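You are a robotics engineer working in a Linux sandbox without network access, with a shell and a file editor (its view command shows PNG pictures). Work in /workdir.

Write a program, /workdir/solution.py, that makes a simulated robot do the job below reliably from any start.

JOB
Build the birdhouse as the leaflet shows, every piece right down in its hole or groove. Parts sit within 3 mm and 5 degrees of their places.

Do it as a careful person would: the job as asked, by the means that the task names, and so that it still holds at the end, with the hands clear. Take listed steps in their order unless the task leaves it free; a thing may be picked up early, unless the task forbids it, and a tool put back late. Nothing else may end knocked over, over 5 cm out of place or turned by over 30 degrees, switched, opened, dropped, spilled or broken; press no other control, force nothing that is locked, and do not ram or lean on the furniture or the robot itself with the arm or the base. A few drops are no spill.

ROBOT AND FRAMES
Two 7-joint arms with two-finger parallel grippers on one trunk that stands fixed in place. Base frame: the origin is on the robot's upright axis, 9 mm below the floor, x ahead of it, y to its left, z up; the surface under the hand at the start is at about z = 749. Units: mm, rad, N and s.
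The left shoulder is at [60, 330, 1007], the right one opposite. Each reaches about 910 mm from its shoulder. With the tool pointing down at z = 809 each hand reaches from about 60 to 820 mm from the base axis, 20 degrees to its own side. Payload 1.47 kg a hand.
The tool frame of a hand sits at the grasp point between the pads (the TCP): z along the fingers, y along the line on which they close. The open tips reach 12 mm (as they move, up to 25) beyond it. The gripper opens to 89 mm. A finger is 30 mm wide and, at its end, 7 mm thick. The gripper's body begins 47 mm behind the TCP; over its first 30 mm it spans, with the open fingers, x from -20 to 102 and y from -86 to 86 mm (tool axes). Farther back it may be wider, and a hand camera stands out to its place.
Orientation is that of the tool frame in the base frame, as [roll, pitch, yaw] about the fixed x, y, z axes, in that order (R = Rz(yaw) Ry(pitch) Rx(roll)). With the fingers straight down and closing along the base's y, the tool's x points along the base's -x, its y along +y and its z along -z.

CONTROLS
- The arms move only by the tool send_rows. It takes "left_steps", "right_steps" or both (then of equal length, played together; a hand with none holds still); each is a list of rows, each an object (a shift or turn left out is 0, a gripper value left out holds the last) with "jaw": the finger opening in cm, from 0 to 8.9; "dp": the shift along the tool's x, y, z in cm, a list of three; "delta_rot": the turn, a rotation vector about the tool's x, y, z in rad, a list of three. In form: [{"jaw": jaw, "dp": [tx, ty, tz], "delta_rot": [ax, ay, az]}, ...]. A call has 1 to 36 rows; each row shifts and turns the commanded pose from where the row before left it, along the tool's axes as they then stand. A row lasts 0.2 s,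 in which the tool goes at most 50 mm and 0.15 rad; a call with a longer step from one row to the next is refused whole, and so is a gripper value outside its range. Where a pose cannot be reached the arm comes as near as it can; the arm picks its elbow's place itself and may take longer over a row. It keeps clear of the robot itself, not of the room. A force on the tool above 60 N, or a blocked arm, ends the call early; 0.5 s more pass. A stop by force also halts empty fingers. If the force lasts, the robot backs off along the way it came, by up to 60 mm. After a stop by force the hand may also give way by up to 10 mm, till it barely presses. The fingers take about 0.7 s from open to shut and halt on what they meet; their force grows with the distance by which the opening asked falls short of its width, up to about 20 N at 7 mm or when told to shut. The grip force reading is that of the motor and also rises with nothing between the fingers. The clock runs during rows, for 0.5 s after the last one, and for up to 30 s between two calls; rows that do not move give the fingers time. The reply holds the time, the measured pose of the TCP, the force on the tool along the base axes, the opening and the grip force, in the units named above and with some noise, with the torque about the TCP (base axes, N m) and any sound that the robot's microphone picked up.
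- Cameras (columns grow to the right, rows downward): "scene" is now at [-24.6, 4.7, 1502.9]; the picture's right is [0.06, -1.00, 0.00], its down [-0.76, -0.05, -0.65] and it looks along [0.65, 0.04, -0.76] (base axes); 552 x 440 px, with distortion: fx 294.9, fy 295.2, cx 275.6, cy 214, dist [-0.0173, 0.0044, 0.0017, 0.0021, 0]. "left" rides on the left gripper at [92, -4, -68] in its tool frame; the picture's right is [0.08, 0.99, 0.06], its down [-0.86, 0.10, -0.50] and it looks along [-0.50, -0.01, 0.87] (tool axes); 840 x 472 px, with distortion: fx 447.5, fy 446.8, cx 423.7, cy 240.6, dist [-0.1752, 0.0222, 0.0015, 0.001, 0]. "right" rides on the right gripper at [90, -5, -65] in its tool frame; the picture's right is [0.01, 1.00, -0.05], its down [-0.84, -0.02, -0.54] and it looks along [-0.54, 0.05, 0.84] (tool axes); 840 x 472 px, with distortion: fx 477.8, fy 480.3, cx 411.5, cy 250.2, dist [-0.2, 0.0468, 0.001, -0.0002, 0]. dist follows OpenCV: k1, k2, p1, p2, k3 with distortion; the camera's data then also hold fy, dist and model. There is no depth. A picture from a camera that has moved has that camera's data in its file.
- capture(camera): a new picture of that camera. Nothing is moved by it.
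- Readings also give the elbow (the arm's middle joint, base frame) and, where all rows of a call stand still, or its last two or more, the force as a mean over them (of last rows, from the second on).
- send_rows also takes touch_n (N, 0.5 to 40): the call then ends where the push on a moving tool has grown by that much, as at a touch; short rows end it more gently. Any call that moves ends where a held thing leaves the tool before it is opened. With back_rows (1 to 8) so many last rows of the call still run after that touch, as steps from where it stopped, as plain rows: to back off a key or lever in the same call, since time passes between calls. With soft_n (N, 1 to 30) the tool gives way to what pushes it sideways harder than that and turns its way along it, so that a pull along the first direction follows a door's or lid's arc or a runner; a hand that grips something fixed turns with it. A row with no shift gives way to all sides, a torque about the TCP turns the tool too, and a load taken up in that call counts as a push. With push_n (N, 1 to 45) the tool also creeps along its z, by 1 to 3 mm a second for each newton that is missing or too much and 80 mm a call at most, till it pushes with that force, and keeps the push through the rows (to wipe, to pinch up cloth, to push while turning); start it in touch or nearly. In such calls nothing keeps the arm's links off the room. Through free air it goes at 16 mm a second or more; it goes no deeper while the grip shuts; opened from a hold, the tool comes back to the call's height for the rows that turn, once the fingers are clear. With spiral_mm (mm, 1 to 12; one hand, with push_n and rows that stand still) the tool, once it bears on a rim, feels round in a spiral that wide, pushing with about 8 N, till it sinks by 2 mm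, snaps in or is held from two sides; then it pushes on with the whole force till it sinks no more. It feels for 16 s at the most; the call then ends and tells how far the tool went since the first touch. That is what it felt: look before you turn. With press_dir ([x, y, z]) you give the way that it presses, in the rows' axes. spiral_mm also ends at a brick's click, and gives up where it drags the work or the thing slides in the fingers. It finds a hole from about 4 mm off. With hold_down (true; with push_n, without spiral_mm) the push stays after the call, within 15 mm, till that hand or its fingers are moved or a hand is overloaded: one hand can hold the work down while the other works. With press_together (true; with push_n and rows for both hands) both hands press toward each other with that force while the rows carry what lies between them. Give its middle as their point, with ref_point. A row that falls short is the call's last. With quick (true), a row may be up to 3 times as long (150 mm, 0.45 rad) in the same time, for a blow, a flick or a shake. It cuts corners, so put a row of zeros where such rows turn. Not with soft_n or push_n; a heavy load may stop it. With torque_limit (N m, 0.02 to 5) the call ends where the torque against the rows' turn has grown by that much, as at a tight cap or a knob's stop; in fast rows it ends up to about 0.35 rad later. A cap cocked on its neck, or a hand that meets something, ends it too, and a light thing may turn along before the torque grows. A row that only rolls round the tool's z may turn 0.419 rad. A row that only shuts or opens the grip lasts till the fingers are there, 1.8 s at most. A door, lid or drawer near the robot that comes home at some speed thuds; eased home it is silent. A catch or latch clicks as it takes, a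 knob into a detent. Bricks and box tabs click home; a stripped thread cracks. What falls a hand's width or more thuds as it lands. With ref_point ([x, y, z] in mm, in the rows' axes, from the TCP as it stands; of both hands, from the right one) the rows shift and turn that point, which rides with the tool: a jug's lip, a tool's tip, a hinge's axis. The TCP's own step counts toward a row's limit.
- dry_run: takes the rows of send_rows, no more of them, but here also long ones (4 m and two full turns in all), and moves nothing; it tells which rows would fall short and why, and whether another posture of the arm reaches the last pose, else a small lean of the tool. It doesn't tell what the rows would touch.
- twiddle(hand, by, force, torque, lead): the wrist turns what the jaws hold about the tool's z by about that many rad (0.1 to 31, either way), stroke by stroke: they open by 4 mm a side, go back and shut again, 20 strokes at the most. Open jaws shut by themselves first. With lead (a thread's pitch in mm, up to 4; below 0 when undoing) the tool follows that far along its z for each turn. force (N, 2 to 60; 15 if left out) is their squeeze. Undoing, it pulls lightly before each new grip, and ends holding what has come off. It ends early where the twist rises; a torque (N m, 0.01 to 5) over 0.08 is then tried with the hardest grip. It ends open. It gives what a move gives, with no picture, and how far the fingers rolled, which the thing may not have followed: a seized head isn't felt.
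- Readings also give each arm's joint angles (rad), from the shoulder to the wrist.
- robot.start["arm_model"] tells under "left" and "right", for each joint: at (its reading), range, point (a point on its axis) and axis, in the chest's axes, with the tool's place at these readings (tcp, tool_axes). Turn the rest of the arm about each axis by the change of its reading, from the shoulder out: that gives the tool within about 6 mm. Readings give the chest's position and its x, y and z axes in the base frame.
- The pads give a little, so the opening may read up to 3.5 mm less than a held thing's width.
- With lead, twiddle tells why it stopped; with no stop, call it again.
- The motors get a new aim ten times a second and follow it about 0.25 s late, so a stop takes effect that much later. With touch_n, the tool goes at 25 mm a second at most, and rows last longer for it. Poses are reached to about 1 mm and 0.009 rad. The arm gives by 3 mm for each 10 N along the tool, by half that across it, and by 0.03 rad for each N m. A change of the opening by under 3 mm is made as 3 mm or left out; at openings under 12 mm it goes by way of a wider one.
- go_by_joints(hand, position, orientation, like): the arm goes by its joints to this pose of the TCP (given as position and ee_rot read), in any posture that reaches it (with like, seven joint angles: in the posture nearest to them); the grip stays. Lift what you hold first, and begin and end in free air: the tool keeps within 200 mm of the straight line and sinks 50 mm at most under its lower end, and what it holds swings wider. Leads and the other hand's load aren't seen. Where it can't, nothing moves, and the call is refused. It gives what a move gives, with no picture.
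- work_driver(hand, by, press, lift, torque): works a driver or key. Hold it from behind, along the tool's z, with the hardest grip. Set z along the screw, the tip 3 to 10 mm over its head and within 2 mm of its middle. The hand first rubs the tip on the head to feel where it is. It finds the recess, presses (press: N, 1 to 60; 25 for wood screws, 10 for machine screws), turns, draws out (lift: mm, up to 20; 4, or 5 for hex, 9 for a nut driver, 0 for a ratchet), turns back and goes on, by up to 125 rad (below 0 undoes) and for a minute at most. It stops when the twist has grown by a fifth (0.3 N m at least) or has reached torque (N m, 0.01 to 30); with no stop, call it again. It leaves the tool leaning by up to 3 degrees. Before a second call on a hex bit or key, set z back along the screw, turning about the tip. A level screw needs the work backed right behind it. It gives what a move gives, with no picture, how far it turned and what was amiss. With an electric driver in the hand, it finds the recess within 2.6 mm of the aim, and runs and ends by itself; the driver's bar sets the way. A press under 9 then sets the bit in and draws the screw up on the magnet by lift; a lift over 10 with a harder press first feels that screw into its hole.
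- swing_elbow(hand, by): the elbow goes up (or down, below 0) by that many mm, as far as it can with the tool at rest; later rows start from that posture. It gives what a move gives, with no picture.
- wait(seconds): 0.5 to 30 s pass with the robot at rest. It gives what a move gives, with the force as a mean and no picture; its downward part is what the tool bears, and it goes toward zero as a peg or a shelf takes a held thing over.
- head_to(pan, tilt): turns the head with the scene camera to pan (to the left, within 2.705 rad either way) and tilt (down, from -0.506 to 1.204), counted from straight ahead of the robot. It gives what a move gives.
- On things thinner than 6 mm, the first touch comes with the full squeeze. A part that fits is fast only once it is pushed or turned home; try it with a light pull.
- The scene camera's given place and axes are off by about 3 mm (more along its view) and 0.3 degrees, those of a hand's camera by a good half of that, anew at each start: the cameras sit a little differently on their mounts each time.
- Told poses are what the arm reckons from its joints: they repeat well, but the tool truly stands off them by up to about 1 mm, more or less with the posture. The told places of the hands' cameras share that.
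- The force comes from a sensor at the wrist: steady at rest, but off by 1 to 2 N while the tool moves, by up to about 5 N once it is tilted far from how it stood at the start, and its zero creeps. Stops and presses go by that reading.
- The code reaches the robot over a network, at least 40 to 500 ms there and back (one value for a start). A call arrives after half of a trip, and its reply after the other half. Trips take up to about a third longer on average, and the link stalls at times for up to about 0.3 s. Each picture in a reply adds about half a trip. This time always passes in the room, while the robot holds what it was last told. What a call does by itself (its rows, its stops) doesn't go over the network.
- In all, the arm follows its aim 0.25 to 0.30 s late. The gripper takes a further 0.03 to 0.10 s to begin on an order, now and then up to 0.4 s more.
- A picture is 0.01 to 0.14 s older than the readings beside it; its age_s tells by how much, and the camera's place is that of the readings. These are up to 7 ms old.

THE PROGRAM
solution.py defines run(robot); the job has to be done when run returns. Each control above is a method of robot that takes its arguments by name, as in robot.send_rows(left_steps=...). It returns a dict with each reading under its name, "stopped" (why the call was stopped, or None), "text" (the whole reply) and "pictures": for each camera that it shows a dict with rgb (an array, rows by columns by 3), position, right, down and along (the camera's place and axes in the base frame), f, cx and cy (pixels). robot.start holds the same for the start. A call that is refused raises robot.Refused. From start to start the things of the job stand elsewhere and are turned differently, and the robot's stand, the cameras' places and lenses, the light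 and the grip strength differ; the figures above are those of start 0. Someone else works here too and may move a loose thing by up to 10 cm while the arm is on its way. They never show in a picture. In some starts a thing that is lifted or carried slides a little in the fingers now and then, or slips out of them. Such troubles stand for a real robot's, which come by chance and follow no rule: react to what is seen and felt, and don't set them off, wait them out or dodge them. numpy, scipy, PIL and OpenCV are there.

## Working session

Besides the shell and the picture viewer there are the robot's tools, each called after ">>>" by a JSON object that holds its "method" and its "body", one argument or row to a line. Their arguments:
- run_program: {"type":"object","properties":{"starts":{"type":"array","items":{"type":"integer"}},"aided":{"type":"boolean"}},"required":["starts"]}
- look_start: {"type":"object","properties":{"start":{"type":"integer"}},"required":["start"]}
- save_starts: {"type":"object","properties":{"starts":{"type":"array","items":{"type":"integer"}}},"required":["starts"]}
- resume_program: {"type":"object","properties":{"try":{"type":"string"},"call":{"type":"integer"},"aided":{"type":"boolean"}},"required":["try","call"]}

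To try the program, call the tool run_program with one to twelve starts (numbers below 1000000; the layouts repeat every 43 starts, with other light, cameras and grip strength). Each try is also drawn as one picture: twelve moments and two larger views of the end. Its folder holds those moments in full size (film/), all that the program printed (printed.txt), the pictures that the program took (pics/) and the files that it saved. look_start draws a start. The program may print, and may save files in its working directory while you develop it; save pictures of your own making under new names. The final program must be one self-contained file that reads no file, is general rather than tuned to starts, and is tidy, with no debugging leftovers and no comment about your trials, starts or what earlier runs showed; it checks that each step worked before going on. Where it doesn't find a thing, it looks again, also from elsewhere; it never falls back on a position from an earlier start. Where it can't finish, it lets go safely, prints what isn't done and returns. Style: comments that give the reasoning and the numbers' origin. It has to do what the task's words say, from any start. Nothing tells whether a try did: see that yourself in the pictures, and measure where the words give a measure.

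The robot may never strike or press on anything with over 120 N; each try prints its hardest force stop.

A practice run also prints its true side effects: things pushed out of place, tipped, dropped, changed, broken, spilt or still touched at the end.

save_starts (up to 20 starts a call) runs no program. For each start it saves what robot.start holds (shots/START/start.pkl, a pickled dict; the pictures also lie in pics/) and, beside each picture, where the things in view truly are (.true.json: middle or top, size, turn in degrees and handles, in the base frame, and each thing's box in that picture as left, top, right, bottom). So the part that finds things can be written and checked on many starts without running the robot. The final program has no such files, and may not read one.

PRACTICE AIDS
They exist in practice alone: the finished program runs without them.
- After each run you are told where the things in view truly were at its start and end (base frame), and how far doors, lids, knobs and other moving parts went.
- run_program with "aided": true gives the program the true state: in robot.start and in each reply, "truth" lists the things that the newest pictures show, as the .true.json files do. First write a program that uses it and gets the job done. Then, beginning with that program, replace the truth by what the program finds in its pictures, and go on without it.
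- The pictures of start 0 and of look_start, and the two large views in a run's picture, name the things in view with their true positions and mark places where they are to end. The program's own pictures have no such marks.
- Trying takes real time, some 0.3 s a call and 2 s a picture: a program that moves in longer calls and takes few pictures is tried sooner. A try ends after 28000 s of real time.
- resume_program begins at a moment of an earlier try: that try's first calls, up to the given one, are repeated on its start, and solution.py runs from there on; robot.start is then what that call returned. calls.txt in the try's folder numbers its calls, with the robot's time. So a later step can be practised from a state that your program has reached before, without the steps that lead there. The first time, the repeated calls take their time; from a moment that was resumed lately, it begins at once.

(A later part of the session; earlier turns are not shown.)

```bash
cd /workdir/dev; cat src/30_views.py src/40_search.py
```

```text
# ----------------------------------------------------------------------------------------------
# Pictures, and the fit of shapes to their edges
# ----------------------------------------------------------------------------------------------


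def hidden(eye, points, things, owner=None):
    """Which points can't be seen from eye. Things other than the owner count 0.6 mm larger."""
    out = np.zeros(len(points), bool)
    rays = unit(points - eye)
    for thing in things:
        to = thing.middle - eye
        near = ~out & (to @ to - np.maximum(rays @ to, 0) ** 2 < (thing.radius + 1) ** 2)
        if near.any():
            grow = -0.1 if thing is owner else 1.5 if thing.kind == "hand" else 0.6
            entries = thing.shape.entries(thing.local(eye), thing.local(points[near]), grow)
            out[near] = entries.min(1) < 1
    return out


class View:
    """A picture, undistorted; T is the camera's pose (x right, y down, z along the view)."""

    def __init__(self, picture, camera, correction, tool=None, hands=()):
        self.camera, self.tool, self.hands = camera, tool, list(hands)
        axes = np.array([picture["right"], picture["down"], picture["along"]]).T
        self.told = pose(picture["position"], Rotation.from_matrix(axes).as_matrix())
        self.T = self.told @ correction
        self.f = float(picture["f"])
        height, width = picture["rgb"].shape[:2]
        lens = np.array([[self.f, 0, picture["cx"]], [0, picture.get("fy", self.f), picture["cy"]],
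                         [0, 0, 1]])
        self.size = np.array([int(1.2 * width), int(1.12 * height)])  # room for the barrel
        self.centre = np.round(self.size / 2) + lens[:2, 2] % 1
        ideal = np.array([[self.f, 0, self.centre[0]], [0, self.f, self.centre[1]], [0, 0, 1]])
        u, v = cv2.initUndistortRectifyMap(lens, np.array(picture.get("dist", np.zeros(5)), float),
                                           None, ideal, tuple(self.size), cv2.CV_32FC1)
        self.valid = (u > 2) & (v > 2) & (u < width - 3) & (v < height - 3)
        self.rgb = cv2.remap(cv2.GaussianBlur(picture["rgb"].astype(np.float32), (0, 0), 0.6),
                             u, v, cv2.INTER_CUBIC, borderMode=cv2.BORDER_REPLICATE)
        self.misfits = None  # see paint_misfits

    @property
    def eye(self):
        return self.T[:3, 3]

    def project(self, points):
        c = (points - self.eye) @ self.T[:3, :3]
        depth = np.maximum(c[..., 2], 1.0)
        return self.f * c[..., :2] / depth[..., None] + self.centre, depth

    def shows(self, pixels):
        u, v = np.moveaxis(np.clip(np.round(pixels), 0, self.size - 1).astype(int), -1, 0)
        return self.valid[v, u] & (pixels > 2).all(-1) & (pixels < self.size - 3).all(-1)

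    def sample(self, pixels):
        flat = pixels.reshape(len(pixels), -1, 2).astype(np.float32)
        out = cv2.remap(self.rgb, flat, None, cv2.INTER_LINEAR, borderMode=cv2.BORDER_REPLICATE)
        return out.reshape(pixels.shape[:-1] + (3,))


def visible_edges(thing, eye, others, step):
    """Samples of the edges that face the eye, about step rad apart: place, direction, weight."""
    p, d, n1, n2 = thing.shape.edge_samples()
    to_eye = thing.local(eye) - p
    far = norm(to_eye)
    c1, c2, lengthwise = ((v * to_eye).sum(1) / far for v in (n1, n2, d))
    bend = (n1 * n2).sum(1)
    outline = c1 * c2 < 0
    # A crease is fainter than an outline, merges with it on a face seen edge-on, and doesn't
    # exist between the facets of a round thing.
    crease = np.select([bend > 0.9999, bend < 0.9], [1.0, 0.5], 0.0)
    weight = np.where(outline, 1.0, crease * np.clip(np.minimum(c1, c2) / 0.15 - 0.5, 0, 1))
    share = Shape.EDGE_STEP * np.sqrt(np.maximum(1 - lengthwise ** 2, 0)) / far / step
    keep = (weight > 0) & (np.arange(len(p)) * 0.618034 % 1 < share)
    points = thing.world(p[keep])
    seen = ~hidden(eye, points, [thing] + [o for o in others if o is not thing], thing)
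    return points[seen], d[keep][seen] @ thing.T[:3, :3].T, weight[keep][seen]


class Edges:
    """For each visible edge sample of a thing, the picture's edges within reach pixels of it."""

    CANDIDATES = 6

    def __init__(self, thing, view, others, reach, spacing):
        self.thing, self.view = thing, view
        points, along, weight = visible_edges(thing, view.eye, list(others) + view.hands,
                                              spacing / view.f)
        inside = view.shows(view.project(points)[0])
        self.points, self.weight = points[inside], weight[inside]
        if not inside.any():
            return
        self.pixels, depth = view.project(self.points)
        tangent = unit(view.project(self.points + 0.1 * along[inside])[0] - self.pixels)
        normal = tangent[:, ::-1] * (1, -1)
        # Pixels along the normal for each mm that the point moves in the base frame.
        inward = -((self.pixels - view.centre) * normal).sum(1)
        self.gain = np.c_[view.f * normal, inward] / depth[:, None] @ view.T[:3, :3].T

        across = np.arange(-reach - 2, reach + 3)
        strip = view.sample(self.pixels[:, None, None] + across[:, None] * normal[:, None, None]
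                            + np.array([-1.5, 0, 1.5])[:, None, None] * tangent[:, None, None])
        profile = strip.mean(1)
        slope = norm(profile[:, 2:] - profile[:, :-2]) / 2
        sideways = norm(strip[:, 2, 2:-2] - strip[:, 0, 2:-2]) / 3
        before, here, after = slope[:, :-2], slope[:, 1:-1], slope[:, 2:]
        contrast = here / (norm(profile[:, 2:-2]) + 60)
        # Grain gives a contrast of about 0.01 a pixel, true edges 0.03 to 0.3.
        strength = contrast ** 2 / (contrast ** 2 + 0.035 ** 2)
        strength *= (here > before) & (here >= after) & (here > 1.7 * sideways)
        peak = across[2:-2] + 0.5 * (before - after) / np.minimum(before + after - 2 * here, -1e-6)
        best = np.argsort(-strength, axis=1)[:, :self.CANDIDATES]
        self.strength = np.take_along_axis(strength, best, 1)
        self.offset = np.where(self.strength > 0, np.take_along_axis(peak, best, 1), 0)

    def support(self):
        """From 0 to 1 for each sample: how well a picture edge lies right on it."""
        return (self.strength * np.exp(-0.5 * (self.offset / 1.1) ** 2)).max(1)


def measure_edges(things, views, others, reach, spacing):
    found = (Edges(t, v, others, reach, spacing) for t in things for v in views)
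    return [e for e in found if len(e.points)]


def edge_support(things, views, others):
    """The share of the things' visible edges that the pictures bear out, and their amount."""
    edges = measure_edges(things, views, list(things) + list(others), 3, 3)
    total = sum(e.weight.sum() for e in edges)
    return sum(e.weight @ e.support() for e in edges) / max(total, 1.0), total


class Freedom:
    """A correction shared by things or views, each in a frame of its own.

    spread gives the expected size of its shift (3), its turn (3) and, if there is a seventh
    value, its change of scale. The correction is kept in units of the spread."""

    def __init__(self, members, frames, spread):
        frames = frames if isinstance(frames, list) else [frames] * len(members)
        self.frames = dict(zip(members, frames))
        self.spread = np.r_[spread, np.zeros(7 - len(spread))]
        self.used = np.flatnonzero(self.spread)
        self.value = np.zeros(len(self.used))

    def jacobian(self, edges):
        for member, sign in ((edges.thing, 1), (edges.view, -1)):
            if member in self.frames:
                A = self.frames[member]
                arm = edges.points - A[:3, 3]
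                J = np.c_[edges.gain @ A[:3, :3], np.cross(arm, edges.gain) @ A[:3, :3],
                          (arm * edges.gain).sum(1)]
                return sign * (J * self.spread)[:, self.used]
        return np.zeros((len(edges.points), len(self.used)))

    def move(self, step):
        self.value += step
        d = np.zeros(7)
        d[self.used] = step * self.spread[self.used]
        for member, A in self.frames.items():
            local = inv(A) @ member.T
            if d[6]:
                local[:3, 3] *= 1 + d[6]
                member.scale *= 1 + d[6]
            member.T = A @ pose(d[:3], rot(d[3:6])) @ local
            self.frames[member] = A @ pose(d[:3])


def on_table(things, shift, turn, rise=0.0, tilt=0.0, growth=0.0):
    """The freedom of things that stand together, about the foot of the first."""
    return Freedom(things, pose(things[0].T[:3, 3]), (shift, shift, rise, tilt, tilt, turn, growth))


def arm_errors(views):
    """The told poses are off by up to 1 mm, differently in each posture of the arm."""
    return [Freedom([v], v.tool, (0.5, 0.5, 0.5, 0.001, 0.001, 0.001)) for v in views
            if v.tool is not None]


def mount_errors(views):
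    """How each camera may sit off its told place: the scene camera by 3 mm and 0.3 degrees."""
    freedoms = []
    for camera in sorted({v.camera for v in views}):
        own = [v for v in views if v.camera == camera]
        spread = np.array([3, 3, 4, 0.006, 0.006, 0.006]) * (1 if camera == "scene" else 0.55)
        freedoms.append(Freedom(own, [v.T for v in own], spread))
    return freedoms


def settle_mounts(views):
    """Give all views of a camera their mean correction, and return it for each camera."""
    mounts = {}
    for camera in {v.camera for v in views}:
        own = [inv(v.told) @ v.T for v in views if v.camera == camera]
        mounts[camera] = pose(np.mean(own, 0)[:3, 3], rot(np.mean([rotvec(T) for T in own], 0)))
    for view in views:
        view.T = view.told @ mounts[view.camera]
    return mounts


def solve_edges(edges, freedoms, reach, guesses):
    """The corrections that best lay the samples on picture edges, from several first guesses.

    Each sample is drawn softly to its candidates, within a width that shrinks to a pixel."""
    J = np.vstack([np.hstack([f.jacobian(e) for f in freedoms]) for e in edges])
    offset, strength, weight = (np.concatenate([getattr(e, name) for e in edges])
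                                for name in ("offset", "strength", "weight"))
    weight = 0.5 * weight  # neighbouring samples share their errors
    so_far = np.concatenate([f.value for f in freedoms])
    steps = np.random.default_rng(0).normal(size=(guesses, len(so_far)))
    moved = np.sqrt(((steps @ J.T) ** 2).mean(1))
    steps *= np.minimum(1, 0.6 * reach / np.maximum(moved, 1e-6))[:, None]
    steps[:3] = 0
    first_width = np.r_[reach / 3, reach / 2, 1.0, np.full(guesses, reach / 6)][:guesses]
    for progress in np.minimum(np.linspace(0, 1.3, 13), 1):
        width = (np.maximum(first_width, 1.0) ** (1 - progress) * 0.9 ** progress)[:, None]
        miss = offset - (steps @ J.T)[..., None]
        pull = strength * np.exp(-0.5 * (miss / width[..., None]) ** 2)
        total = pull.sum(2)
        trust = weight / (total + 0.2) / width
        H = np.swapaxes((trust * total)[..., None] * J, 1, 2) @ J + np.eye(len(so_far))
        g = (trust * (pull * miss).sum(2)) @ J - so_far - steps
        steps = steps + np.linalg.solve(H, g[..., None])[..., 0]
    merit = np.log(pull.max(2) + 0.2) @ weight - 0.5 * ((so_far + steps) ** 2).sum(1)
    return steps[np.argmax(merit)]


def fit(things, views, others, freedoms, reach, guesses=16):
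    """Move things and views, within their freedoms, till the edges agree (reach in pixels)."""
    others = list(things) + [o for o in others if o not in things]
    rounds = [(reach, 7, guesses)] * (reach > 5) + [(5, 4, 1), (3, 3, 1)]
    for reach, spacing, guesses in rounds:
        edges = measure_edges(things, views, others, reach, spacing)
        if not edges:
            return
        step = solve_edges(edges, freedoms, reach, guesses)
        for freedom in freedoms:
            freedom.move(step[:len(freedom.used)])
            step = step[len(freedom.used):]


# ----------------------------------------------------------------------------------------------
# Searching by colour, for poses near enough that the edges can take over
# ----------------------------------------------------------------------------------------------

# A pixel's tint is (log R/G, log G/B, log G). Taken against the tint of the table top in the same
# camera, it hardly depends on light and colour cast. For each paint, from TABLE to DARK, as
# sampled on the kit: the mean (3), the deviations (3) and the correlations (3).
PAINTS = np.array([
    (0.00, 0.00, -0.01, 0.018, 0.037, 0.19, 0.17, -0.32, -0.67),
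    (0.50, 0.36, 1.06, 0.090, 0.134, 0.22, 0.13, -0.02, -0.05),
    (0.33, 0.26, 1.57, 0.059, 0.103, 0.31, 0.01, -0.04, -0.53),
    (0.18, 0.01, 1.59, 0.044, 0.075, 0.29, 0.36, -0.51, -0.55),
    (0.19, 0.09, 1.65, 0.051, 0.077, 0.25, 0.18, -0.43, -0.46),
    (0.54, -0.13, 1.28, 0.070, 0.100, 0.23, -0.34, -0.35, -0.44),
    (-0.02, 0.05, 1.46, 0.046, 0.058, 0.22, 0.27, -0.44, -0.43),
    (-0.02, -0.30, 1.13, 0.053, 0.100, 0.28, 0.46, 0.06, -0.25),
    (0.25, 0.54, 1.75, 0.070, 0.162, 0.25, 0.65, -0.51, -0.35),
    (0.61, 0.18, 0.91, 0.116, 0.152, 0.33, -0.14, -0.30, -0.21),
    (0.58, 0.30, 0.27, 0.180, 0.220, 0.65, 0.33, -0.70, -0.20)])
CAST_SHARE = (0.8, 0.5, 0.7)  # so much of a change in the table's tint shows on the other paints
GREEN, GREEN_SPREAD = np.array([-0.09, 0.34, 4.85]), np.array([0.06, 0.07, 0.3])


def tints(rgb):
    return np.log(np.maximum(rgb, 0) + 8) @ np.array([[1, 0, 0], [-1, 1, 1], [0, -1, 0]], "f")


def table_tint(views, points):
    """The commonest tint about the table's green, at points that mostly lie on the table."""
    pixels = [v.project(points)[0] for v in views]
    seen = tints(np.vstack([v.sample(p)[v.shows(p)] for v, p in zip(views, pixels)]))
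    tint = GREEN
    for width in np.linspace(2, 0.5, 12):
        weight = np.exp(-0.5 * norm((seen - tint) / GREEN_SPREAD / width) ** 2) + 1e-12
        tint = weight @ seen / weight.sum()
    return tint


def paint_misfits(view, table):
    """At every second pixel, how ill each paint fits: -2 log of a Student's t with 6 degrees."""
    seen = tints(view.rgb[::2, ::2])
    layers = []
    for paint, row in enumerate(PAINTS):
        a, b, c = row[6:]
        spread = np.outer(row[3:6], row[3:6]) * [[1, a, b], [a, 1, c], [b, c, 1]]
        off = seen - row[:3] - table * (1 if paint == TABLE else np.array(CAST_SHARE))
        squares = (off @ np.linalg.inv(spread) * off).sum(2)
        layers.append(9 * np.log1p(squares / 6) + np.log(np.linalg.det(spread)))
    return np.stack(layers, 2).astype(np.float32)


class Evidence:
    """What a view shows that the known things don't explain, for each paint: 1 where a pixel has
    that paint, 0 where it has some other new one, and -1 where it looks as expected."""

    def __init__(self, view, known):
        self.view = view
        misfits = view.misfits
        v, u = 2 * np.indices(misfits.shape[:2])
        rays = np.dstack([(np.dstack([u, v]) - view.centre) / view.f, np.ones(u.shape)])
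        rays = unit(rays) @ view.T[:3, :3].T
        self.range = np.where(view.valid[::2, ::2], 2000.0, 0.0)  # to the first known surface
        expected = np.full(u.shape, TABLE)
        for thing in list(known) + view.hands:
            to = thing.middle - view.eye
            near = to @ to - np.maximum(rays @ to, 0) ** 2 < thing.radius ** 2
            entries = 2000 * thing.shape.entries(
                thing.local(view.eye), thing.local(view.eye + 2000 * rays[near]), 0.7)
            paints = np.array([p.colour for p in thing.shape.prisms])[entries.argmin(1)]
            expected[near] = np.where(entries.min(1) < self.range[near], paints, expected[near])
            self.range[near] = np.minimum(entries.min(1), self.range[near])
        better = (np.take_along_axis(misfits, expected[..., None], 2) - misfits) / 3
        most = better.max(2, keepdims=True)
        self.maps = (np.clip(np.minimum(better, 1.5 + 0.6 * (better - most)), -1, 1)
                     + np.clip(2 * most - 1, -1, 1)) / 2

    def at(self, points, paints):
        """The evidence at these points, and whether they could be seen."""
        pixels = np.round(self.view.project(points)[0] / 2)
        u, v = np.moveaxis(np.clip(pixels, 0, (self.view.size - 1) // 2).astype(int), -1, 0)
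        seen = ((u == pixels[..., 0]) & (v == pixels[..., 1])
                & (norm(points - self.view.eye) < self.range[v, u] + 5))
        return seen * self.maps[v, u, paints], seen


def mean_evidence(evidence, points, paint):
    values, seen = zip(*(e.at(points, paint) for e in evidence))
    return np.sum(values, 0) / (np.sum(seen, 0) + 0.5)


def plane_grid(low, high, z, step):
    x, y = np.mgrid[low[0]:high[0]:step, low[1]:high[1]:step]
    return np.dstack([x, y, np.full(x.shape, z)])


class Template:
    """Samples of the surface of things that stand together, in the frame of the first.

    With a halo, samples of the table round its foot count against a pose where they are covered."""

    def __init__(self, things, halo):
        rows, first = [], things[0]
        if halo:
            points, normals, _, _ = Shape([box(*2.15 * first.shape.high[:2], 0, 1000)]).surface_samples(80)
            area = 100 * first.shape.surface_samples(400)[3] / len(points)
            rows.append((first.scale * points * (1, 1, 0), unit(normals + 0.3 * Z),
                         np.full(len(points), first.shape.paint), np.full(len(points), -area)))
        for thing in things:
            count = 400 if thing is first else 60
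            points, normals, paints, area = thing.shape.surface_samples(count)
            T = inv(first.T) @ thing.T
            rows.append((apply(T, thing.scale * points), normals @ T[:3, :3].T, paints,
                         np.full(len(points), area)))
        self.points, self.normals, self.paints, self.areas = map(np.concatenate, zip(*rows))
        self.middle, self.radius = first.scale * first.shape.middle, first.radius

    def scores(self, R, p, evidence):
        """The mean evidence on the surface in sight, at each orientation and middle."""
        points = (self.points - self.middle) @ np.swapaxes(R, 1, 2) + p[:, None]
        normals = self.normals @ np.swapaxes(R, 1, 2)
        total, amount = 0, 0.2 * self.areas.sum()  # a glimpse proves less than a full view
        for e in evidence:
            facing = self.areas * np.maximum((normals * unit(e.view.eye - points)).sum(2), 0)
            values, seen = e.at(points, self.paints)
            total, amount = total + (facing * values).sum(1), amount + np.abs(facing * seen).sum(1)
        return total / amount

    def climb(self, R, p, evidence, free):
        """Better a pose by random steps that shrink: (score, pose). Unless free, it stays level."""
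        random = np.random.default_rng(0)
        spread = np.r_[0.15 * self.radius * np.array([1, 1, free]), 0.3 * np.array([free, free, 1])]
        for size in np.geomspace(1, 0.1, 16 if free else 9):
            steps = size * spread * random.normal(size=(24, 6))
            steps[0] = 0
            turned, moved = Rotation.from_rotvec(steps[:, 3:]).as_matrix() @ R, p + steps[:, :3]
            scores = self.scores(turned, moved, evidence)
            R, p = turned[scores.argmax()], moved[scores.argmax()]
        return scores.max(), pose(p - R @ self.middle, R)


def likely_spots(evidence, grid, allowed, paint, size, count):
    """The count points of the grid round which the paint is densest, size apart."""
    step = norm(grid[1, 0] - grid[0, 0])
    density = np.maximum(mean_evidence(evidence, grid, paint), 0) * allowed
    density = cv2.GaussianBlur(density.astype(np.float32), (0, 0), 0.35 * size / step)
    spots = []
    while len(spots) < count and density.max() > 0.02:
        spots.append(grid.reshape(-1, 3)[density.argmax()])
        density[norm(grid - spots[-1]) < size] = 0
    return spots


def rough_poses(first, template, rests, spots, evidence, free, count):
    """The best distinct poses of a thing, from each way to rest at each spot."""
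    starts = []
    for spot, rest in itertools.product(spots, rests):
        turns = first.shape.turns if tilt_of(rest) < 0.1 else 1
        yaws = np.arange(0, 2 * np.pi / turns - 0.01, np.pi / 6)
        R = np.array([rot(yaw * Z) @ rest[:3, :3] for yaw in yaws])
        p = np.r_[spot[:2], spot[2] if free else apply(rest, template.middle)[2]]
        scores = template.scores(R, np.tile(p, (len(R), 1)), evidence)
        starts += [(scores[i], R[i], p) for i in np.argsort(-scores)[:4]]
    starts.sort(key=lambda start: -start[0])
    climbed = [template.climb(R, p, evidence, free) for _, R, p in starts[:4 * count]]
    best = []
    for score, T in sorted(climbed, key=lambda result: -result[0]):
        if all(apart(first.at(T), other) > 0.3 * first.radius for _, other in best):
            best.append((score, T))
    return best[:count]


def likenesses(thing, T):
    """The poses in which the thing looks as it does at T."""
    turns = thing.shape.turns
    return [T @ level(0, 0, 0, 2 * np.pi * k / turns) for k in range(turns)]


def apart(thing, T):
    """How far the thing's farthest corner is from its place at the pose T or at one like it."""
    return min(norm(thing.at(like).corners - thing.corners).max() for like in likenesses(thing, T))
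```

```bash
cd /workdir/dev; cat src/50_scene.py src/70_rig.py
```

```text
# ----------------------------------------------------------------------------------------------
# What stands where
# ----------------------------------------------------------------------------------------------

TABLE_GUESS = 745  # the height of the top as told, good to about 15 mm; it is then measured
SURE = 0.42  # of a thing's edges, a right pose has 0.55 to 0.9 borne out, a wrong one under 0.3
WALLS = ["plain wall", "window wall", "window wall", "door wall"]


class Trouble(Exception):
    """A step didn't work, and may be tried again."""


class Dropped(Trouble):
    """The piece has left the fingers."""


class Stuck(Exception):
    """The job can't be finished."""


def carried(things, T):
    """Copies of things that stand together, with the first at T."""
    return [t.at(T @ inv(things[0].T) @ t.T) for t in things]


def adopt(things, copies):
    for thing, copy in zip(things, copies):
        thing.T, thing.scale = copy.T, copy.scale


class Scene:
    def __init__(self):
        self.z, self.scale = TABLE_GUESS, 1.0
        self.table = None
        self.tints = {}  # of the table top, for each camera
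        self.things = []
        self.base = {}  # for a piece, the rack or floor that it stands in

    def all(self, kind):
        return [t for t in self.things if t.kind == kind]

    def one(self, kind):
        return self.all(kind)[0]

    def group(self, thing):
        """The things that move as one with this thing, the lowest first."""
        base = self.base.get(thing, thing)
        return [base] + [t for t in self.things if self.base.get(t) is base]

    def besides(self, things):
        return [t for t in self.things if t not in things]

    def inland(self, points):
        """How far the points are inside the table's outline, seen from above."""
        return (self.table.shape.high - np.abs(self.table.local(points)))[..., :2].min(-1)

    def overhang(self, thing):
        """How far a thing juts out over the table's far or side edges, where walls may stand."""
        normals, offsets = self.table.shape.normals[:4], self.table.shape.offsets[:4]
        away = normals @ self.table.local(np.zeros(3)) < offsets
        return (self.table.local(thing.corners) @ normals.T - offsets)[:, away].max()

    def clearance(self, bodies, things, enough):
        least = min(enough, *(body.corners[:, 2].min() - self.z for body in bodies))
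        for body, thing in itertools.product(bodies, things):
            least = body.gap(thing, least)
        return least

    def rests(self, thing):
        return [pose(self.scale * T[:3, 3] + self.z * Z, T[:3, :3]) for T in thing.shape.rests()]

    def evidence(self, views, known):
        for view in views:
            if view.misfits is None:
                view.misfits = paint_misfits(view, self.tints[view.camera])
        return [Evidence(view, known) for view in views]

    def find_table(self, views):
        middle = plane_grid((350, -400), (750, 400), self.z, 8)
        for camera in {v.camera for v in views}:
            self.tints[camera] = table_tint([v for v in views if v.camera == camera], middle)
        grid = plane_grid((100, -1000), (1300, 1000), self.z, 8)
        green = mean_evidence(self.evidence(views, []), grid, TABLE) < -0.2
        green = cv2.morphologyEx(green.astype(np.uint8), cv2.MORPH_OPEN, np.ones((3, 3)))
        count, labels, stats, _ = cv2.connectedComponentsWithStats(green)
        if count < 2:
            raise Trouble("the table isn't in sight")
        top = grid[labels == 1 + stats[1:, cv2.CC_STAT_AREA].argmax()]
        centre, size, degrees = cv2.minAreaRect(top[:, :2].astype(np.float32))
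        self.table = Thing("table", level(*centre, 0, np.radians(degrees)), 1.0,
                           Shape([box(*size, 0, self.z)]))

    def search(self, things, views, near=None, free=False, seats=(), surveying=False):
        """Look for things that stand together: (support of their edges, copies as found).

        They are sought on the table (within near, a place and a distance) and at the seats; if
        free, in any attitude up to the house's height."""
        first, known = things[0], self.besides(things)
        evidence = self.evidence(views, known)
        big = first.shape.radius > 90
        rests = self.rests(first)[:1 if big and not free else None]
        points, normals, paints, _ = first.shape.surface_samples(400)
        paint = first.shape.paint
        heights = set()
        for rest in rests:
            upper = (paints == paint) & (normals @ rest[2, :3] > -0.5)
            heights.add(10 * round(apply(rest, first.scale * points[upper])[:, 2].mean() / 10))
        spots = []
        for z in self.z + np.arange(10, 160, 25) if free else sorted(heights):
            grid = plane_grid(self.table.corners.min(0), self.table.corners.max(0), z, 8 if big else 4)
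            allowed = self.inland(grid) > 0.35 * first.radius
            if near is not None:
                allowed &= norm((grid - near[0])[..., :2]) < near[1]
            spots += likely_spots(evidence, grid, allowed, paint, 0.8 * first.radius, 5)
        template = Template(things, big and not free)
        rough = rough_poses(first, template, rests, spots, evidence, free, 3)
        poses = [T for score, T in rough if score > 0.6 * rough[0][0]] + list(seats)
        if first.kind in ("floor", "roof", "post rack"):  # by colour, their sides look much alike
            turns = 2 if first.kind == "post rack" else 4
            poses = [T @ level(0, 0, 0, 2 * np.pi * k / turns) for T in poses
                     for k in range(turns // first.shape.turns)]
        best = (-np.inf, 0.0, things)
        for T in poses:
            copies = carried(things, T)
            share = self.try_pose(copies, views, known, free, surveying)
            colour = template.scores(copies[0].T[None, :3, :3], copies[0].middle[None], evidence)[0]
            if colour > 0.1 and share + colour > best[0]:
                best = (share + colour, share, copies)
        return best[1:]

    def try_pose(self, things, views, known, free, surveying):
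        """Fit things from a rough pose, and tell how well the pictures bear them out."""
        first = things[0]
        unknown = not self.things or first.kind == "leaflet"  # its scale isn't measured yet
        tilt = 0.2 if free else 0.1 if tilt_of(first.T) > 0.5 else 0.0
        rise = 8 if free or not self.things else 1
        turn = min(0.3, 15 / first.radius)
        freedoms = [Freedom(things, pose(first.middle if tilt else first.T[:3, 3]),
                            (8, 8, rise, tilt, tilt, turn, 0.06 * unknown))]
        as_told = [v.T for v in views]
        if surveying and first.radius > 60:
            freedoms += mount_errors(views)
        for reach in (24, 10) if unknown else (12,):
            fit(things, views, known, freedoms, reach, 8)
        share, amount = edge_support(things, views, known)
        for view, T in zip(views, as_told):
            view.T = T
        return share * amount / (amount + 5)

    def kit(self, kind):
        """A new thing, with the pieces that come in it."""
        base = Thing(kind, pose(), self.scale)
        stock = {"post rack": [("post", at, 13) for at in RACK_POSTS]
                 + [("fence", at, HOLE_DEPTH) for at in RACK_FENCES],
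                 "wall rack": [("plain wall", at, HOLE_DEPTH) for at in RACK_WALLS]}
        return [base] + [Thing(name, base.seat(*at, RACK_TOP - depth), self.scale)
                         for name, at, depth in stock.get(kind, [])]

    def find_missing(self, views):
        """Look for the things not yet found, the plainest first; returns the first that fails."""
        for kind in ("roof", "post rack", "floor", "wall rack", "ceiling", "leaflet", "perch",
                     "chimney"):
            if self.all(kind):
                continue
            seats = []
            if kind == "perch":
                seats = [self.one("post rack").seat(*RACK_PERCH, RACK_TOP - HOLE_DEPTH)]
            elif kind == "chimney":
                seats = [self.one("post rack").seat(*RACK_CHIMNEY, RACK_TOP - 12)]
            share, things = self.search(self.kit(kind), views, seats=seats, surveying=True)
            debug("found", kind, share)
            if share < SURE:
                return kind
            self.things += things
            self.base.update({t: things[0] for t in things[1:]})
            if kind == "wall rack":
                self.tell_walls(things[1:], views)
            if kind in ("roof", "post rack", "ceiling"):
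                self.calibrate(views)
        return None

    def tell_walls(self, walls, views):
        """Give the four walls the kinds whose paints fit them best, taken together."""
        misfit = {}
        for wall, kind in itertools.product(walls, set(WALLS)):
            points, normals, paints, _ = SHAPES[kind].surface_samples(400)
            points, normals = wall.world(points), normals @ wall.T[:3, :3].T
            misfit[wall, kind] = 0
            for view in views:
                pixels = view.project(points)[0]
                facing = (normals * unit(view.eye - points)).sum(1)
                seen = (view.shows(pixels) & (facing > 0.2)
                        & ~hidden(view.eye, points, self.things + view.hands, wall))
                u, v = (pixels[seen] / 2).astype(int).T
                misfit[wall, kind] += facing[seen] @ view.misfits[v, u, paints[seen]]
        kinds = min(itertools.permutations(WALLS),
                    key=lambda kinds: sum(misfit[pair] for pair in zip(walls, kinds)))
        for wall, kind in zip(walls, kinds):
            wall.kind, wall.shape = kind, SHAPES[kind]

    def calibrate(self, views):
        """Fit the things, the table's height, the kit's scale and the cameras' mounts at once."""
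        things = self.besides(self.all("leaflet"))
        feet = [pose(self.group(t)[0].T[:3, 3]) for t in things]
        freedoms = [on_table(self.group(t), 3, 0.03) for t in things if t not in self.base]
        freedoms.append(Freedom(things, feet, (0, 0, 5, 0, 0, 0, 0.02)))
        fit(things, views, self.things, freedoms + mount_errors(views) + arm_errors(views), 8, 2)
        self.z, self.scale = things[0].T[2, 3], things[0].scale

    def track(self, thing, views):
        """Follow a small move of a thing, with all that stands with it; False if it isn't there."""
        group = self.group(thing)
        copies, others = carried(group, group[0].T), self.besides(group)
        askew = tilt_of(group[0].T) > 0.05
        spread = (3, 3, 0.3, 0.01 * askew, 0.01 * askew, 4 / group[0].radius)
        fit(copies, views, others, [Freedom(copies, pose(group[0].middle), spread)], 12, 6)
        share, amount = edge_support([copies[group.index(thing)]], views, others + copies)
        debug("   track", thing.kind, share, round(amount), copies[0].middle - group[0].middle)
        if share > SURE:
            adopt(group, copies)
        snap("track", self, views)
        return share > SURE

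    def refind(self, thing, views, near, seats):
        """Find a thing that was moved, alone or in its rack, or that fell."""
        snap("refind", self, views)
        group = self.group(thing)
        if len(group) > 1:
            if not self.track(group[0], views):
                share, copies = self.search(group, views, near)
                debug("   refound", group[0].kind, share, copies[0].middle)
                if share < SURE:
                    return False
                adopt(group, copies)
            if self.track(thing, views):
                return True
            del self.base[thing]
        share, (copy,) = max((self.search([thing], views, near, free, seats) for free in (False, True)),
                             key=lambda result: result[0])
        debug("   refound", thing.kind, share, copy.middle, tilt_of(copy.T))
        if share > SURE:
            thing.T = copy.T
        snap("refind", self, views)
        return share > SURE


# ----------------------------------------------------------------------------------------------
# The robot's controls
# ----------------------------------------------------------------------------------------------


def rows_through(start, poses, step, turn=0.14):
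    """Rows that lead from start through the poses, none longer than step (mm) or turn."""
    rows = []
    for T in poses:
        D = inv(start) @ T
        count = int(max(norm(D[:3, 3]) / step, norm(rotvec(D)) / turn)) + 1
        each = rotvec(D) / count
        rows += [{"dp": (rot(-k * each) @ D[:3, 3] / count / 10).tolist(),
                  "delta_rot": each.tolist()} for k in range(count)]
        start = T
    return rows


class Rig:
    def __init__(self, robot):
        self.robot, self.reading = robot, robot.start
        self.mounts = {camera: pose() for camera in ("scene", *SIDE)}  # corrections, once measured
        self.lenses = {}  # each hand's camera in its tool frame

    def tool(self, hand):
        return pose(self.reading[hand + "_position"],
                    Rotation.from_euler("xyz", self.reading[hand + "_ee_rot"]).as_matrix())

    def opening(self, hand):
        return float(np.clip(self.reading[hand + "_opening"], 0, 89))

    def bodies(self, hand):
        return arm_bodies(hand, self.tool(hand), self.opening(hand))

    def look(self, camera):
        picture = self.robot.capture(camera=camera)["pictures"][camera]
        screens = [body for hand in SIDE if hand != camera for body in self.bodies(hand)]
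        if camera == "scene":
            return View(picture, camera, self.mounts[camera], None, screens)
        tool = self.tool(camera)
        screens.append(Thing("hand", tool, shape=hand_shape(round(self.opening(camera)))))
        view = View(picture, camera, self.mounts[camera], tool, screens)
        self.lenses[camera] = inv(tool) @ view.T
        return view

    def send(self, hand, rows, **options):
        """Play the rows, and one to settle; returns why they were stopped, or None."""
        rows = rows + [{}]
        for i in range(0, len(rows), 36):
            self.reading = self.robot.send_rows(**{hand + "_steps": rows[i:i + 36]}, **options)
            if self.reading["stopped"]:
                break
        return self.reading["stopped"]

    def move(self, hand, poses, step, **options):
        return self.send(hand, rows_through(self.tool(hand), poses, step), **options)

    def jaws(self, hand, opening):
        if abs(opening - self.opening(hand)) > 1:
            self.send(hand, [{"jaw": min(opening, 89) / 10}])

    def reaches(self, hand, ways):
        """Whether the arm could follow these lists of poses, one after the other."""
        skip = sum(map(len, ways)) // (34 - len(ways)) + 1
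        poses = [T for way in ways for T in way[::-skip][::-1]]
        rows = rows_through(self.tool(hand), poses, 2000, 4)
        try:
            text = self.robot.dry_run(**{hand + "_steps": rows})["text"]
        except self.robot.Refused:  # too long to be tried: the planner's own model has to do
            return True
        if "fall short" in text: debug("dry", text[:400])
        return "fall short" not in text

    def go_by_joints(self, hand, T, outer):
        """Go to a pose with the elbow straight up, and the last four joints near outer."""
        to = wrist(hand, T) - shoulder(hand)
        spread = corner_angle(UPPER_ARM, norm(to), LOWER_ARM)
        pitch = np.arccos(unit(to)[2]) - spread - ELBOW_OFF
        self.reading = self.robot.go_by_joints(
            hand=hand, position=T[:3, 3].tolist(),
            orientation=Rotation.from_matrix(T[:3, :3]).as_euler("xyz").tolist(),
            like=[float(q) for q in (-SIDE[hand] * azimuth(to), pitch, 0, *outer)])

    def unwind(self, hand):
        """In rows, joints 1 and 3 wind up against each other till one is at its end: undo that."""
        joints = self.reading[hand + "_joint angles"]
        if abs(joints[2]) > 0.35:
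            with contextlib.suppress(self.robot.Refused):
                self.go_by_joints(hand, self.tool(hand), joints[3:])
            if abs(joints[2]) > 0.8 or abs(self.reading[hand + "_joint angles"][2]) > 0.2: debug("   unwound", np.array(joints), np.array(self.reading[hand + "_joint angles"]))


def in_steps(tool, now, wanted):
    """The pose of the tool that brings its load from now nearest to wanted.

    The arm moves in whole steps of 1 mm and half a degree about the base axes. A step of tilt
    shifts the load's foot by less than 1 mm, so the best mix of the two is taken."""
    step, tcp = np.radians(0.5), tool[:3, 3]
    turn = rotvec(wanted @ inv(now))
    choices = []
    for up in itertools.product((0, 1), repeat=3):
        made = (np.floor(turn / step) + up) * step
        shift = wanted[:3, 3] - tcp - rot(made) @ (now[:3, 3] - tcp)
        miss = np.r_[(shift - shift.round())[:2], (made - turn) * (45, 45, 60)]
        choices.append((norm(miss), pose(tcp + shift.round(), rot(made) @ tool[:3, :3])))
    return min(choices, key=lambda choice: choice[0])[1]


def home(hand):
    return pose((350, 320 * SIDE[hand], 1100), attitude(0 * Z, 0))
```

```bash
cd /workdir/dev; cat src/60_plans.py
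```

```text
# ----------------------------------------------------------------------------------------------
# Planning: what the arms reach, how to hold each piece, and the way there
# ----------------------------------------------------------------------------------------------

SIDE = {"left": 1, "right": -1}
OTHER = {"left": "right", "right": "left"}
# From the arm's model: the lengths from shoulder to elbow and on to the wrist's centre, which
# lies 247 mm behind the TCP and 76 mm off the tool's axis.
UPPER_ARM, LOWER_ARM, WRIST_BACK, WRIST_OFF = 297.7, 351.1, 247, 76
ELBOW_OFF = 0.177  # the angle by which the elbow lies off the upper arm's axis
MOST_TWIST = 2.5  # beyond this roll of the hand, the arm takes up contorted postures
CRUISE = 165  # over the table: above anything that can be moved about (posts in their rack: 145)


def shoulder(hand):
    return np.array([60, 330 * SIDE[hand], 1007])


def wrist(hand, T):
    flange = T[:3, 3] - WRIST_BACK * T[:3, 2]
    to = shoulder(hand) - flange
    return flange + WRIST_OFF * unit(to - (to @ T[:3, 2]) * T[:3, 2])


def spare_reach(hand, T):
    return UPPER_ARM + LOWER_ARM - norm(wrist(hand, T) - shoulder(hand))


def within_reach(hand, T):
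    """The pose, drawn level toward the shoulder as far as it must be."""
    for _ in range(4):
        inward = unit((shoulder(hand) - T[:3, 3]) * (1, 1, 0))
        T = shifted(T, max(0, 3 - spare_reach(hand, T)) * inward)
    return T


def attitude(tilt, heading):
    """A tool that points down, its camera on the side of the heading, and is then tilted."""
    return rot(tilt) @ rot(heading * Z) @ np.diag([1.0, -1, -1])


def split_attitude(hand, T):
    """Tilt, heading and twist. The twist is 0 with the camera turned away from the shoulder, and
    the heading is counted so that the camera never swings through the shoulder's side."""
    tilt = turn_between(-Z, T[:3, 2])
    outward = azimuth(T[:3, 3] - WRIST_BACK * T[:3, 2] - shoulder(hand))
    twist = wrap(azimuth(rot(-tilt) @ T[:3, 0]) - outward)
    return tilt, outward + twist, twist


def strain(hand, T):
    """How awkward a pose is for the arm: near 0 if easy, infinite if out of its reach."""
    spare, twist = spare_reach(hand, T), abs(split_attitude(hand, T)[2])
    if not 2 < spare < 500 or twist > MOST_TWIST:
        return np.inf
    return 2 * np.exp(-spare / 15) + np.exp((spare - 480) / 30) + 0.6 * (twist / MOST_TWIST) ** 4


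def arm_bodies(hand, T, opening):
    """The hand and the forearm, with the elbow taken to stand upward."""
    centre = wrist(hand, T)
    back = shoulder(hand) - centre
    across = unit(np.cross(Z, back))
    along = rot(-corner_angle(LOWER_ARM, norm(back), UPPER_ARM) * across) @ unit(back)
    return [Thing("hand", T, shape=bulk_shape(round(opening))),
            Thing("arm", pose(centre, np.c_[np.cross(across, along), across, along]), 1, FOREARM)]


def cheapest(options, surcharge):
    """Yield options, given as (cost, option), by cost plus surcharge, which is slow to find."""
    heap = [(cost, i, False, option) for i, (cost, option) in enumerate(options) if cost < np.inf]
    heapq.heapify(heap)
    while heap:
        cost, i, final, option = heapq.heappop(heap)
        if cost == np.inf:
            return
        if final:
            yield cost, option
        else:
            heapq.heappush(heap, (cost + surcharge(option), i, True, option))


# How each piece can be held: the bearing of the line on which the fingers close, the width there,
# and choices of (a point of the piece, how far the fingertips reach past it, a cost).
WALL_HOLDS = [(90, 6, [((x, 0, 80), 20, abs(x) / 20) for x in (0, 12, -12, 22, -22)])]
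HOLDS = {
    "post": [(0, 24, [((0, 0, 88), 20, 0), ((0, 0, 72), 18, 0.5), ((0, 0, 100), 14, 1)])],
    "plain wall": WALL_HOLDS, "window wall": WALL_HOLDS, "door wall": WALL_HOLDS,
    "perch": [(0, 28, [((0, 0, 50), 17, 0), ((0, 0, 50), 10, 0.4), ((0, 0, 50), 2, 1.5)])],
    "fence": [(90, 8, [((x, 0, 38), 14, abs(x) / 40) for x in (0, 16, -16)]),
              (0, 60, [((0, y, 38), 16, 0.6 + abs(y) / 15) for y in (0, 6, -6)])],
    "ceiling": [(0, 30, [((0, 0, 23), 10, 0), ((0, 0, 23), 6, 1)])],
    "roof": [(0, 22, [((0, y, 78), past, abs(y) / 15 + (10 - past) / 4)
                      for y in (0, 20, -20) for past in (10, 6)])],
    "chimney": [(0, 26, [((0, 0, 43), 17, 0), ((0, 0, 43), 8, 0.7), ((0, 0, 43), -1, 1.5)])],
}
LEANS = (0, 0.15, -0.15, 0.3, -0.3, 0.5, -0.5, 0.78, -0.78, 1.1, -1.1)  # about the closing line
# How far each piece goes down from where it first meets the house.
SINKS = {"post": 13, "plain wall": 100, "window wall": 100, "door wall": 100, "perch": 14,
         "fence": 14, "ceiling": 8, "roof": 24, "chimney": 12}
HOVER = 16  # a piece is brought so far above that, which clears the posts' 8 mm pegs
OPEN_TO_TAKE, OPEN_TO_LEAVE = 14, 7  # the jaws' opening beyond the piece's width

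Plan = namedtuple("Plan", "hand piece grip width goal")  # grip: the tool in the piece's frame


def grips(piece):
    """Each way to hold the piece: (cost, the tool's pose in the piece's frame, width)."""
    turns = min(piece.shape.turns, 12)
    first = azimuth(piece.T[2, :2]) + np.pi / 2 if turns == 12 else 0  # if round, a level line
    for bearing, width, choices in HOLDS[piece.kind]:
        width = width * piece.scale
        for (point, past, cost), lean, k in itertools.product(choices, LEANS, range(turns)):
            R = attitude(0 * Z, np.radians(bearing + 90)) @ rot(lean * Y)
            grip = pose(piece.scale * np.array(point) + (past - finger_reach(width)) * R[:, 2], R)
            yield cost + 1.5 * abs(lean), level(0, 0, 0, first + 2 * np.pi * k / turns) @ grip, width


def crowding(scene, bodies, things, least, enough):
    """A cost for coming near things or the room's walls; infinite nearer than least."""
    room = scene.clearance(bodies, things, enough)
    if room < least:
        return np.inf
    return 3 * (least / room - least / enough) + max(0, scene.overhang(bodies[0])) / 10


def plans(scene, pieces, goals, sink):
    """The ways to bring one of the pieces to one of the goals, the best first."""
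    options = []
    for piece, hand in itertools.product(pieces, SIDE):
        ends = [T for goal in goals for T in likenesses(piece, goal)]
        draw = 20 if piece in scene.base else 5  # it must go straight up till it is free
        for cost, grip, width in grips(piece):
            start = piece.T @ grip
            cost += strain(hand, shifted(start, draw * Z)) if start[2, 2] < -0.4 else np.inf
            if cost < np.inf:
                options += [(cost + strain(hand, shifted(end @ grip, (sink + HOVER) * Z)),
                             Plan(hand, piece, grip, width, end))
                            for end in ends if (end @ grip)[2, 2] < -0.4]

    def surcharge(plan):
        hand, piece, grip, width, goal = plan
        others = scene.besides([piece])
        taking = arm_bodies(hand, piece.T @ grip, width + OPEN_TO_TAKE)
        leaving = arm_bodies(hand, goal @ grip, width + OPEN_TO_LEAVE)
        if leaving[0].gap(piece.at(goal), 2) < 1.5:
            return np.inf
        cost = crowding(scene, taking, others, 1.5, 25)
        return cost + crowding(scene, leaving, others, 2, 25) if cost < np.inf else cost

    return cheapest(options, surcharge)


def route(scene, hand, start, end, bodies_at, things):
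    """The way up, across and down that is as low and direct as leaves 30 mm of room.

    Returns how much room it lacks, the poses up and across, and those down."""
    (tilt0, heading0, _), (tilt1, heading1, _) = (split_attitude(hand, T) for T in (start, end))
    a, b = start[:3, 3], end[:3, 3]
    hang = max(T[2, 3] - body.corners[:, 2].min() for T in (start, end) for body in bodies_at(T))
    room_a, room_b = (scene.clearance(bodies_at(T), things, 30) for T in (start, end))
    count = int(max(norm((b - a)[:2]) / 40,
                    (abs(heading1 - heading0) + norm(tilt1 - tilt0)) / 0.135)) + 1
    best = (np.inf,)
    for rise, bow in sorted(itertools.product((0, 30, 70, 120, 180), (0, 80, 180)), key=sum):
        z = max(a[2], b[2], scene.z + CRUISE + hang) + rise
        way = [shifted(start, h * Z) for h in np.arange(40, z - a[2], 40)]
        for u in np.linspace(0, 1, count + 1):
            p = np.r_[(a + u * (b - a))[:2], z] - bow * np.sin(np.pi * u) * X
            way.append(pose(p, attitude(tilt0 + u * (tilt1 - tilt0),
                                        heading0 + u * (heading1 - heading0))))
        aloft = len(way)
        way += [shifted(end, h * Z) for h in np.arange(0, z - b[2] - 0.1, 40)[::-1]]
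        way = [within_reach(hand, T) for T in way]
        lack = 0
        for T in way:  # near its ends the way can't have more room than they have
            wanted = min(30, 0.6 * room_a + 0.1 * norm((T[:3, 3] - a)[:2]),
                         0.6 * room_b + 0.1 * norm((T[:3, 3] - b)[:2]))
            lack = max(lack, wanted - scene.clearance(bodies_at(T), things, wanted))
            if lack >= best[0]:
                break
        else:
            best = (lack, way[:aloft], way[aloft:])
        if lack < 0.5:
            break
    return best


def vantages(scene, hand, now, lens, point, things, liking):
    """Tool poses from which the hand's camera (lens, in the tool frame) sees a point, the best
    first. liking gives a cost for each pose of the camera; the pose now is also considered."""
    tools = [now] if unit(apply(inv(now @ lens), point))[2] > 0.96 else []
    for bearing, steep, far, roll in itertools.product(
            np.arange(20) * np.pi / 10, (0.5, 0.7, 0.95, 1.25), (290, 350, 420, 500), range(4)):
        R = rot(bearing * Z) @ rot((np.pi / 2 + steep) * Y) @ rot(roll * np.pi / 2 * Z)
        tools.append(pose(point - far * R[:, 2], R) @ inv(lens))
    options = []
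    for T in tools:
        if T[2, 2] < -0.5 and spare_reach(hand, T) > 25:
            far = norm((T @ lens)[:3, 3] - point)
            effort = norm(T[:3, 3] - now[:3, 3]) / 800 + 0.3 * (T is not now)
            options.append((strain(hand, T) + 2 * (1 + T[2, 2]) + far / 150 + effort, T))

    def surcharge(T):
        bodies = arm_bodies(hand, T, 89)
        if min(body.corners[:, 2].min() for body in bodies) < scene.z + CRUISE - 10:
            return np.inf
        arms = [t for t in things if t.kind in ("hand", "arm")]
        cost = crowding(scene, bodies, arms, 45, 90)
        if cost < np.inf:
            cost += crowding(scene, bodies, [t for t in things if t not in arms], 25, 40)
        return cost + liking(T @ lens) if cost < np.inf else cost

    return cheapest(options, surcharge)
```

```bash
cd /workdir/runs; for s in 0 1 2; do echo "== $s"; grep -n -A40 '^perch' 012_start$s/log.txt | cut -c1-170 | head -48; done
```

```text
== 0
107:perch (0, -62)
108- plan right 1.233 width 26.67 lean -0.3 t 489.9
109-   track perch 0.714 58 [-0.79  0.48 -0.12] #49
110-   track perch 0.577 115 [-0.51 -0.   -0.32] #50
111-   grip 26.4 26.67 [-0.4, 0.0, 0.7] off [-0.52 -0.75  0.3 ]
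112-   measure [0.7  0.61] slid [ 0.41 -1.15 -0.05] [-0.21  0.03  0.05]  #51
113-   measure [0.76 0.59] slid [ 2.01 -0.49  1.52] [0.5  2.43 0.08]  #52
114-   error [-0.03  0.89 17.89] [-0.15  0.37  0.1 ]
115-   down [0.33 0.48 0.49] [-0.25  0.41 -0.06] [-2.8, -2.3, 7.4] False
116-   measure [0.99 0.65] slid [ -0.29   0.09 -12.  ] [ 0.07  0.22 -0.  ] SLID #53
117-   seen [ -0.28   0.41 -11.52] [-0.18  0.63 -0.01]
118-   check 0.503 [ -3.89   0.76 -12.46] [-0.31 -0.06 -0.06] #54
119-Traceback (most recent call last):
120-  File "solution.py", line 1773, in run
121-    try: _run(Recorder(robot))
122-         ~~~~^^^^^^^^^^^^^^^^^
123-  File "solution.py", line 1743, in run
124-    Builder(robot).build()
125-    ~~~~~~~~~~~~~~~~~~~~^^
126-  File "solution.py", line 1727, in build
127-    self.put_in(kind, place)
128-    ~~~~~~~~~~~^^^^^^^^^^^^^
129-  File "solution.py", line 1715, in put_in
130-    raise Stuck(f"the {kind} isn't seated")
131-<run_path>.Stuck: the perch isn't seated
132-
== 1
106:perch (0, -62)
107- plan right 0.889 width 29.305 lean -0.15 t 510.1
108-   track perch 0.541 93 [-0.18  0.46 -0.3 ] #49
109-   track perch 0.525 154 [-1.77 -0.43  0.02] #50
110-   grip 28.8 29.305 [-0.2, 0.7, -0.7] off [ 0.24 -0.51  0.4 ]
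111-   measure [0.63 0.74] slid [-1.35  3.45 -2.29] [-1.14 -0.15  0.01] SLID #51
112-   measure [0.63 0.74] slid [-0.08  0.56  0.07] [-0.04 -0.21  0.02]  #52
113-   error [-0.3  -0.2  18.61] [ 0.3  -0.2   0.08]
114-   down [-0.    0.2  12.21] [ 0.3  -0.2   0.08] [0.1, 0.6, -0.5] True
115-   measure [0.63 0.72] slid [ 0.56 -1.22  1.07] [-2.26  0.06 -0.17]  #53
116-   seen [ 0.33 -3.3  13.21] [-1.96 -0.14 -0.1 ]
117-   MISSED
118-   measure [0.63 0.73] slid [-0.14  1.04 -0.79] [ 0.85  0.26 -0.  ]  #54
119-   error [ 0.15  0.05 19.18] [ 0.07 -0.41 -0.08]
120-   down [ 1.15  0.15 12.48] [ 0.07 -0.41 -0.08] [0.2, 0.0, -0.6] True
121-   measure [0.61 0.73] slid [-0.13 -0.03  0.52] [-0.48  0.12 -0.1 ]  #55
122-   seen [ 0.95 -0.49 12.69] [-0.41 -0.29 -0.18]
123-   MISSED
124-   measure [0.62 0.74] slid [-0.08 -0.06 -0.61] [ 0.23  0.06 -0.05]  #56
125-   error [ 0.29 -0.18 18.45] [-0.18 -0.23 -0.22]
126-   down [ 0.89 -0.18 12.35] [-0.18 -0.23 -0.22] [0.4, 0.4, -0.3] True
127-   measure [0.63 0.73] slid [ 0.24 -1.79  1.52] [-1.45 -0.55 -0.07]  #57
128-   seen [ 1.63 -3.54 13.79] [-1.63 -0.79 -0.28]
129-   MISSED
130-   measure [0.63 0.74] slid [-0.02  1.79 -0.95] [ 1.38  0.4  -0.08]  #58
131-   error [ 0.15  0.08 18.55] [-0.41 -0.2  -0.04]
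132-   down [ 1.25 -0.22 12.65] [-0.41 -0.2  -0.04] [0.1, 0.5, -0.6] True
133-   measure [0.63 0.73] slid [-0.17  0.8  -0.44] [-0.37  0.36 -0.16]  #59
134-   seen [ 0.95  0.08 12.36] [-0.79  0.16 -0.19]
135-   MISSED
136-   measure [0.64 0.73] slid [-0.27 -0.49  0.31] [-0.08 -0.15 -0.01]  #60
137-   error [ 0.3  -0.24 18.94] [ 0.16 -0.09  0.26]
138-   down [ 1.2   0.06 12.64] [ 0.16 -0.09  0.26] [0.3, 0.4, -0.2] True
139-   measure [0.64 0.73] slid [ 0.38 -1.61  1.1 ] [-2.21 -0.4  -0.19] SLID #61
140-   seen [ 1.83 -3.89 13.69] [-2.05 -0.49  0.03]
141-   MISSED
142-   TROUBLE the perch doesn't go in
143-Traceback (most recent call last):
144-  File "solution.py", line 1773, in run
145-    try: _run(Recorder(robot))
146-         ~~~~^^^^^^^^^^^^^^^^^
== 2
107:perch (0, -62)
108- plan right 1.077 width 26.308 lean -0.15 t 464.9
109-   track perch 0.522 76 [ 0.28  0.5  -0.21] #49
110-   track perch 0.535 142 [-1.4  -0.41 -0.09] #50
111-   grip 25.5 26.308 [0.0, -0.1, 0.3] off [ 0.55 -0.27 -0.38]
112-   measure [0.64 0.73] slid [-0.54  2.84 -2.44] [-1.48 -0.37  0.01] SLID #51
113-   measure [0.58 0.73] slid [-0.05 -0.17  0.29] [-0.09 -0.    0.05]  #52
114-   error [ 0.17 -0.01 17.17] [-0.43 -0.23 -0.06]
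115-   down [ 0.84  0.38 11.38] [-0.34 -0.1  -0.16] [-0.2, -0.2, 0.3] True
116-   measure [0.6  0.72] slid [ 0.21  0.21 -0.15] [-0.6  -0.35  0.07]  #53
117-   seen [ 1.18 -0.28 11.39] [-0.94 -0.44 -0.07]
118-   MISSED
119-   measure [0.62 0.72] slid [-0.18 -0.21 -0.07] [0.65 0.29 0.02]  #54
120-   error [ 0.26 -0.13 17.11] [ 0.19 -0.22  0.01]
121-   down [ 0.66  0.07 11.11] [ 0.19 -0.22  0.01] [0.0, 0.0, 0.3] True
122-   measure [0.57 0.71] slid [ 0.09 -0.24  0.73] [-0.85 -0.37  0.  ]  #55
123-   seen [ 1.03 -1.22 11.55] [-0.67 -0.59 -0.01]
124-   MISSED
125-   measure [0.59 0.72] slid [-0.25  0.26 -0.76] [0.83 0.25 0.  ]  #56
126-   error [ 0.01  0.01 17.02] [ 0.18  0.13 -0.02]
127-   down [ 0.51  0.11 11.32] [ 0.18  0.13 -0.02] [0.1, 0.2, 0.1] True
128-   measure [0.59 0.73] slid [ 0.28 -0.63  0.76] [-1.13 -0.32 -0.03]  #57
129-   seen [ 0.84 -1.64 11.94] [-0.95 -0.19 -0.06]
130-   MISSED
131-   measure [0.6  0.74] slid [-0.47  1.07 -0.57] [0.97 0.36 0.03]  #58
132-   error [ 0.74  0.27 16.82] [ 0.08  0.12 -0.04]
133-   down [ 0.89  0.36 11.42] [ 0.07  0.18 -0.03] [0.0, -0.4, 0.4] True
134-   measure [0.59 0.7 ] slid [ 0.64 -1.41  0.59] [-1.03 -0.41 -0.02]  #59
135-   seen [ 1.81 -1.72 11.98] [-0.96 -0.23 -0.06]
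136-   MISSED
137-   measure [0.57 0.72] slid [-0.12  1.25 -0.66] [ 0.95  0.42 -0.02]  #60
138-   error [ 0.28  0.32 17.48] [ 0.05  0.14 -0.07]
139-   down [ 0.04 -0.05 11.48] [-0.02  0.19 -0.06] [0.0, 0.1, 0.1] True
140-   measure [0.56 0.72] slid [ 0.17 -0.81  0.68] [-1.22 -0.57  0.  ]  #61
141-   seen [ 0.82 -2.26 12.14] [-1.24 -0.39 -0.08]
142-   MISSED
143-   TROUBLE the perch doesn't go in
144-Traceback (most recent call last):
145-  File "solution.py", line 1773, in run
146-    try: _run(Recorder(robot))
147-         ~~~~^^^^^^^^^^^^^^^^^
```

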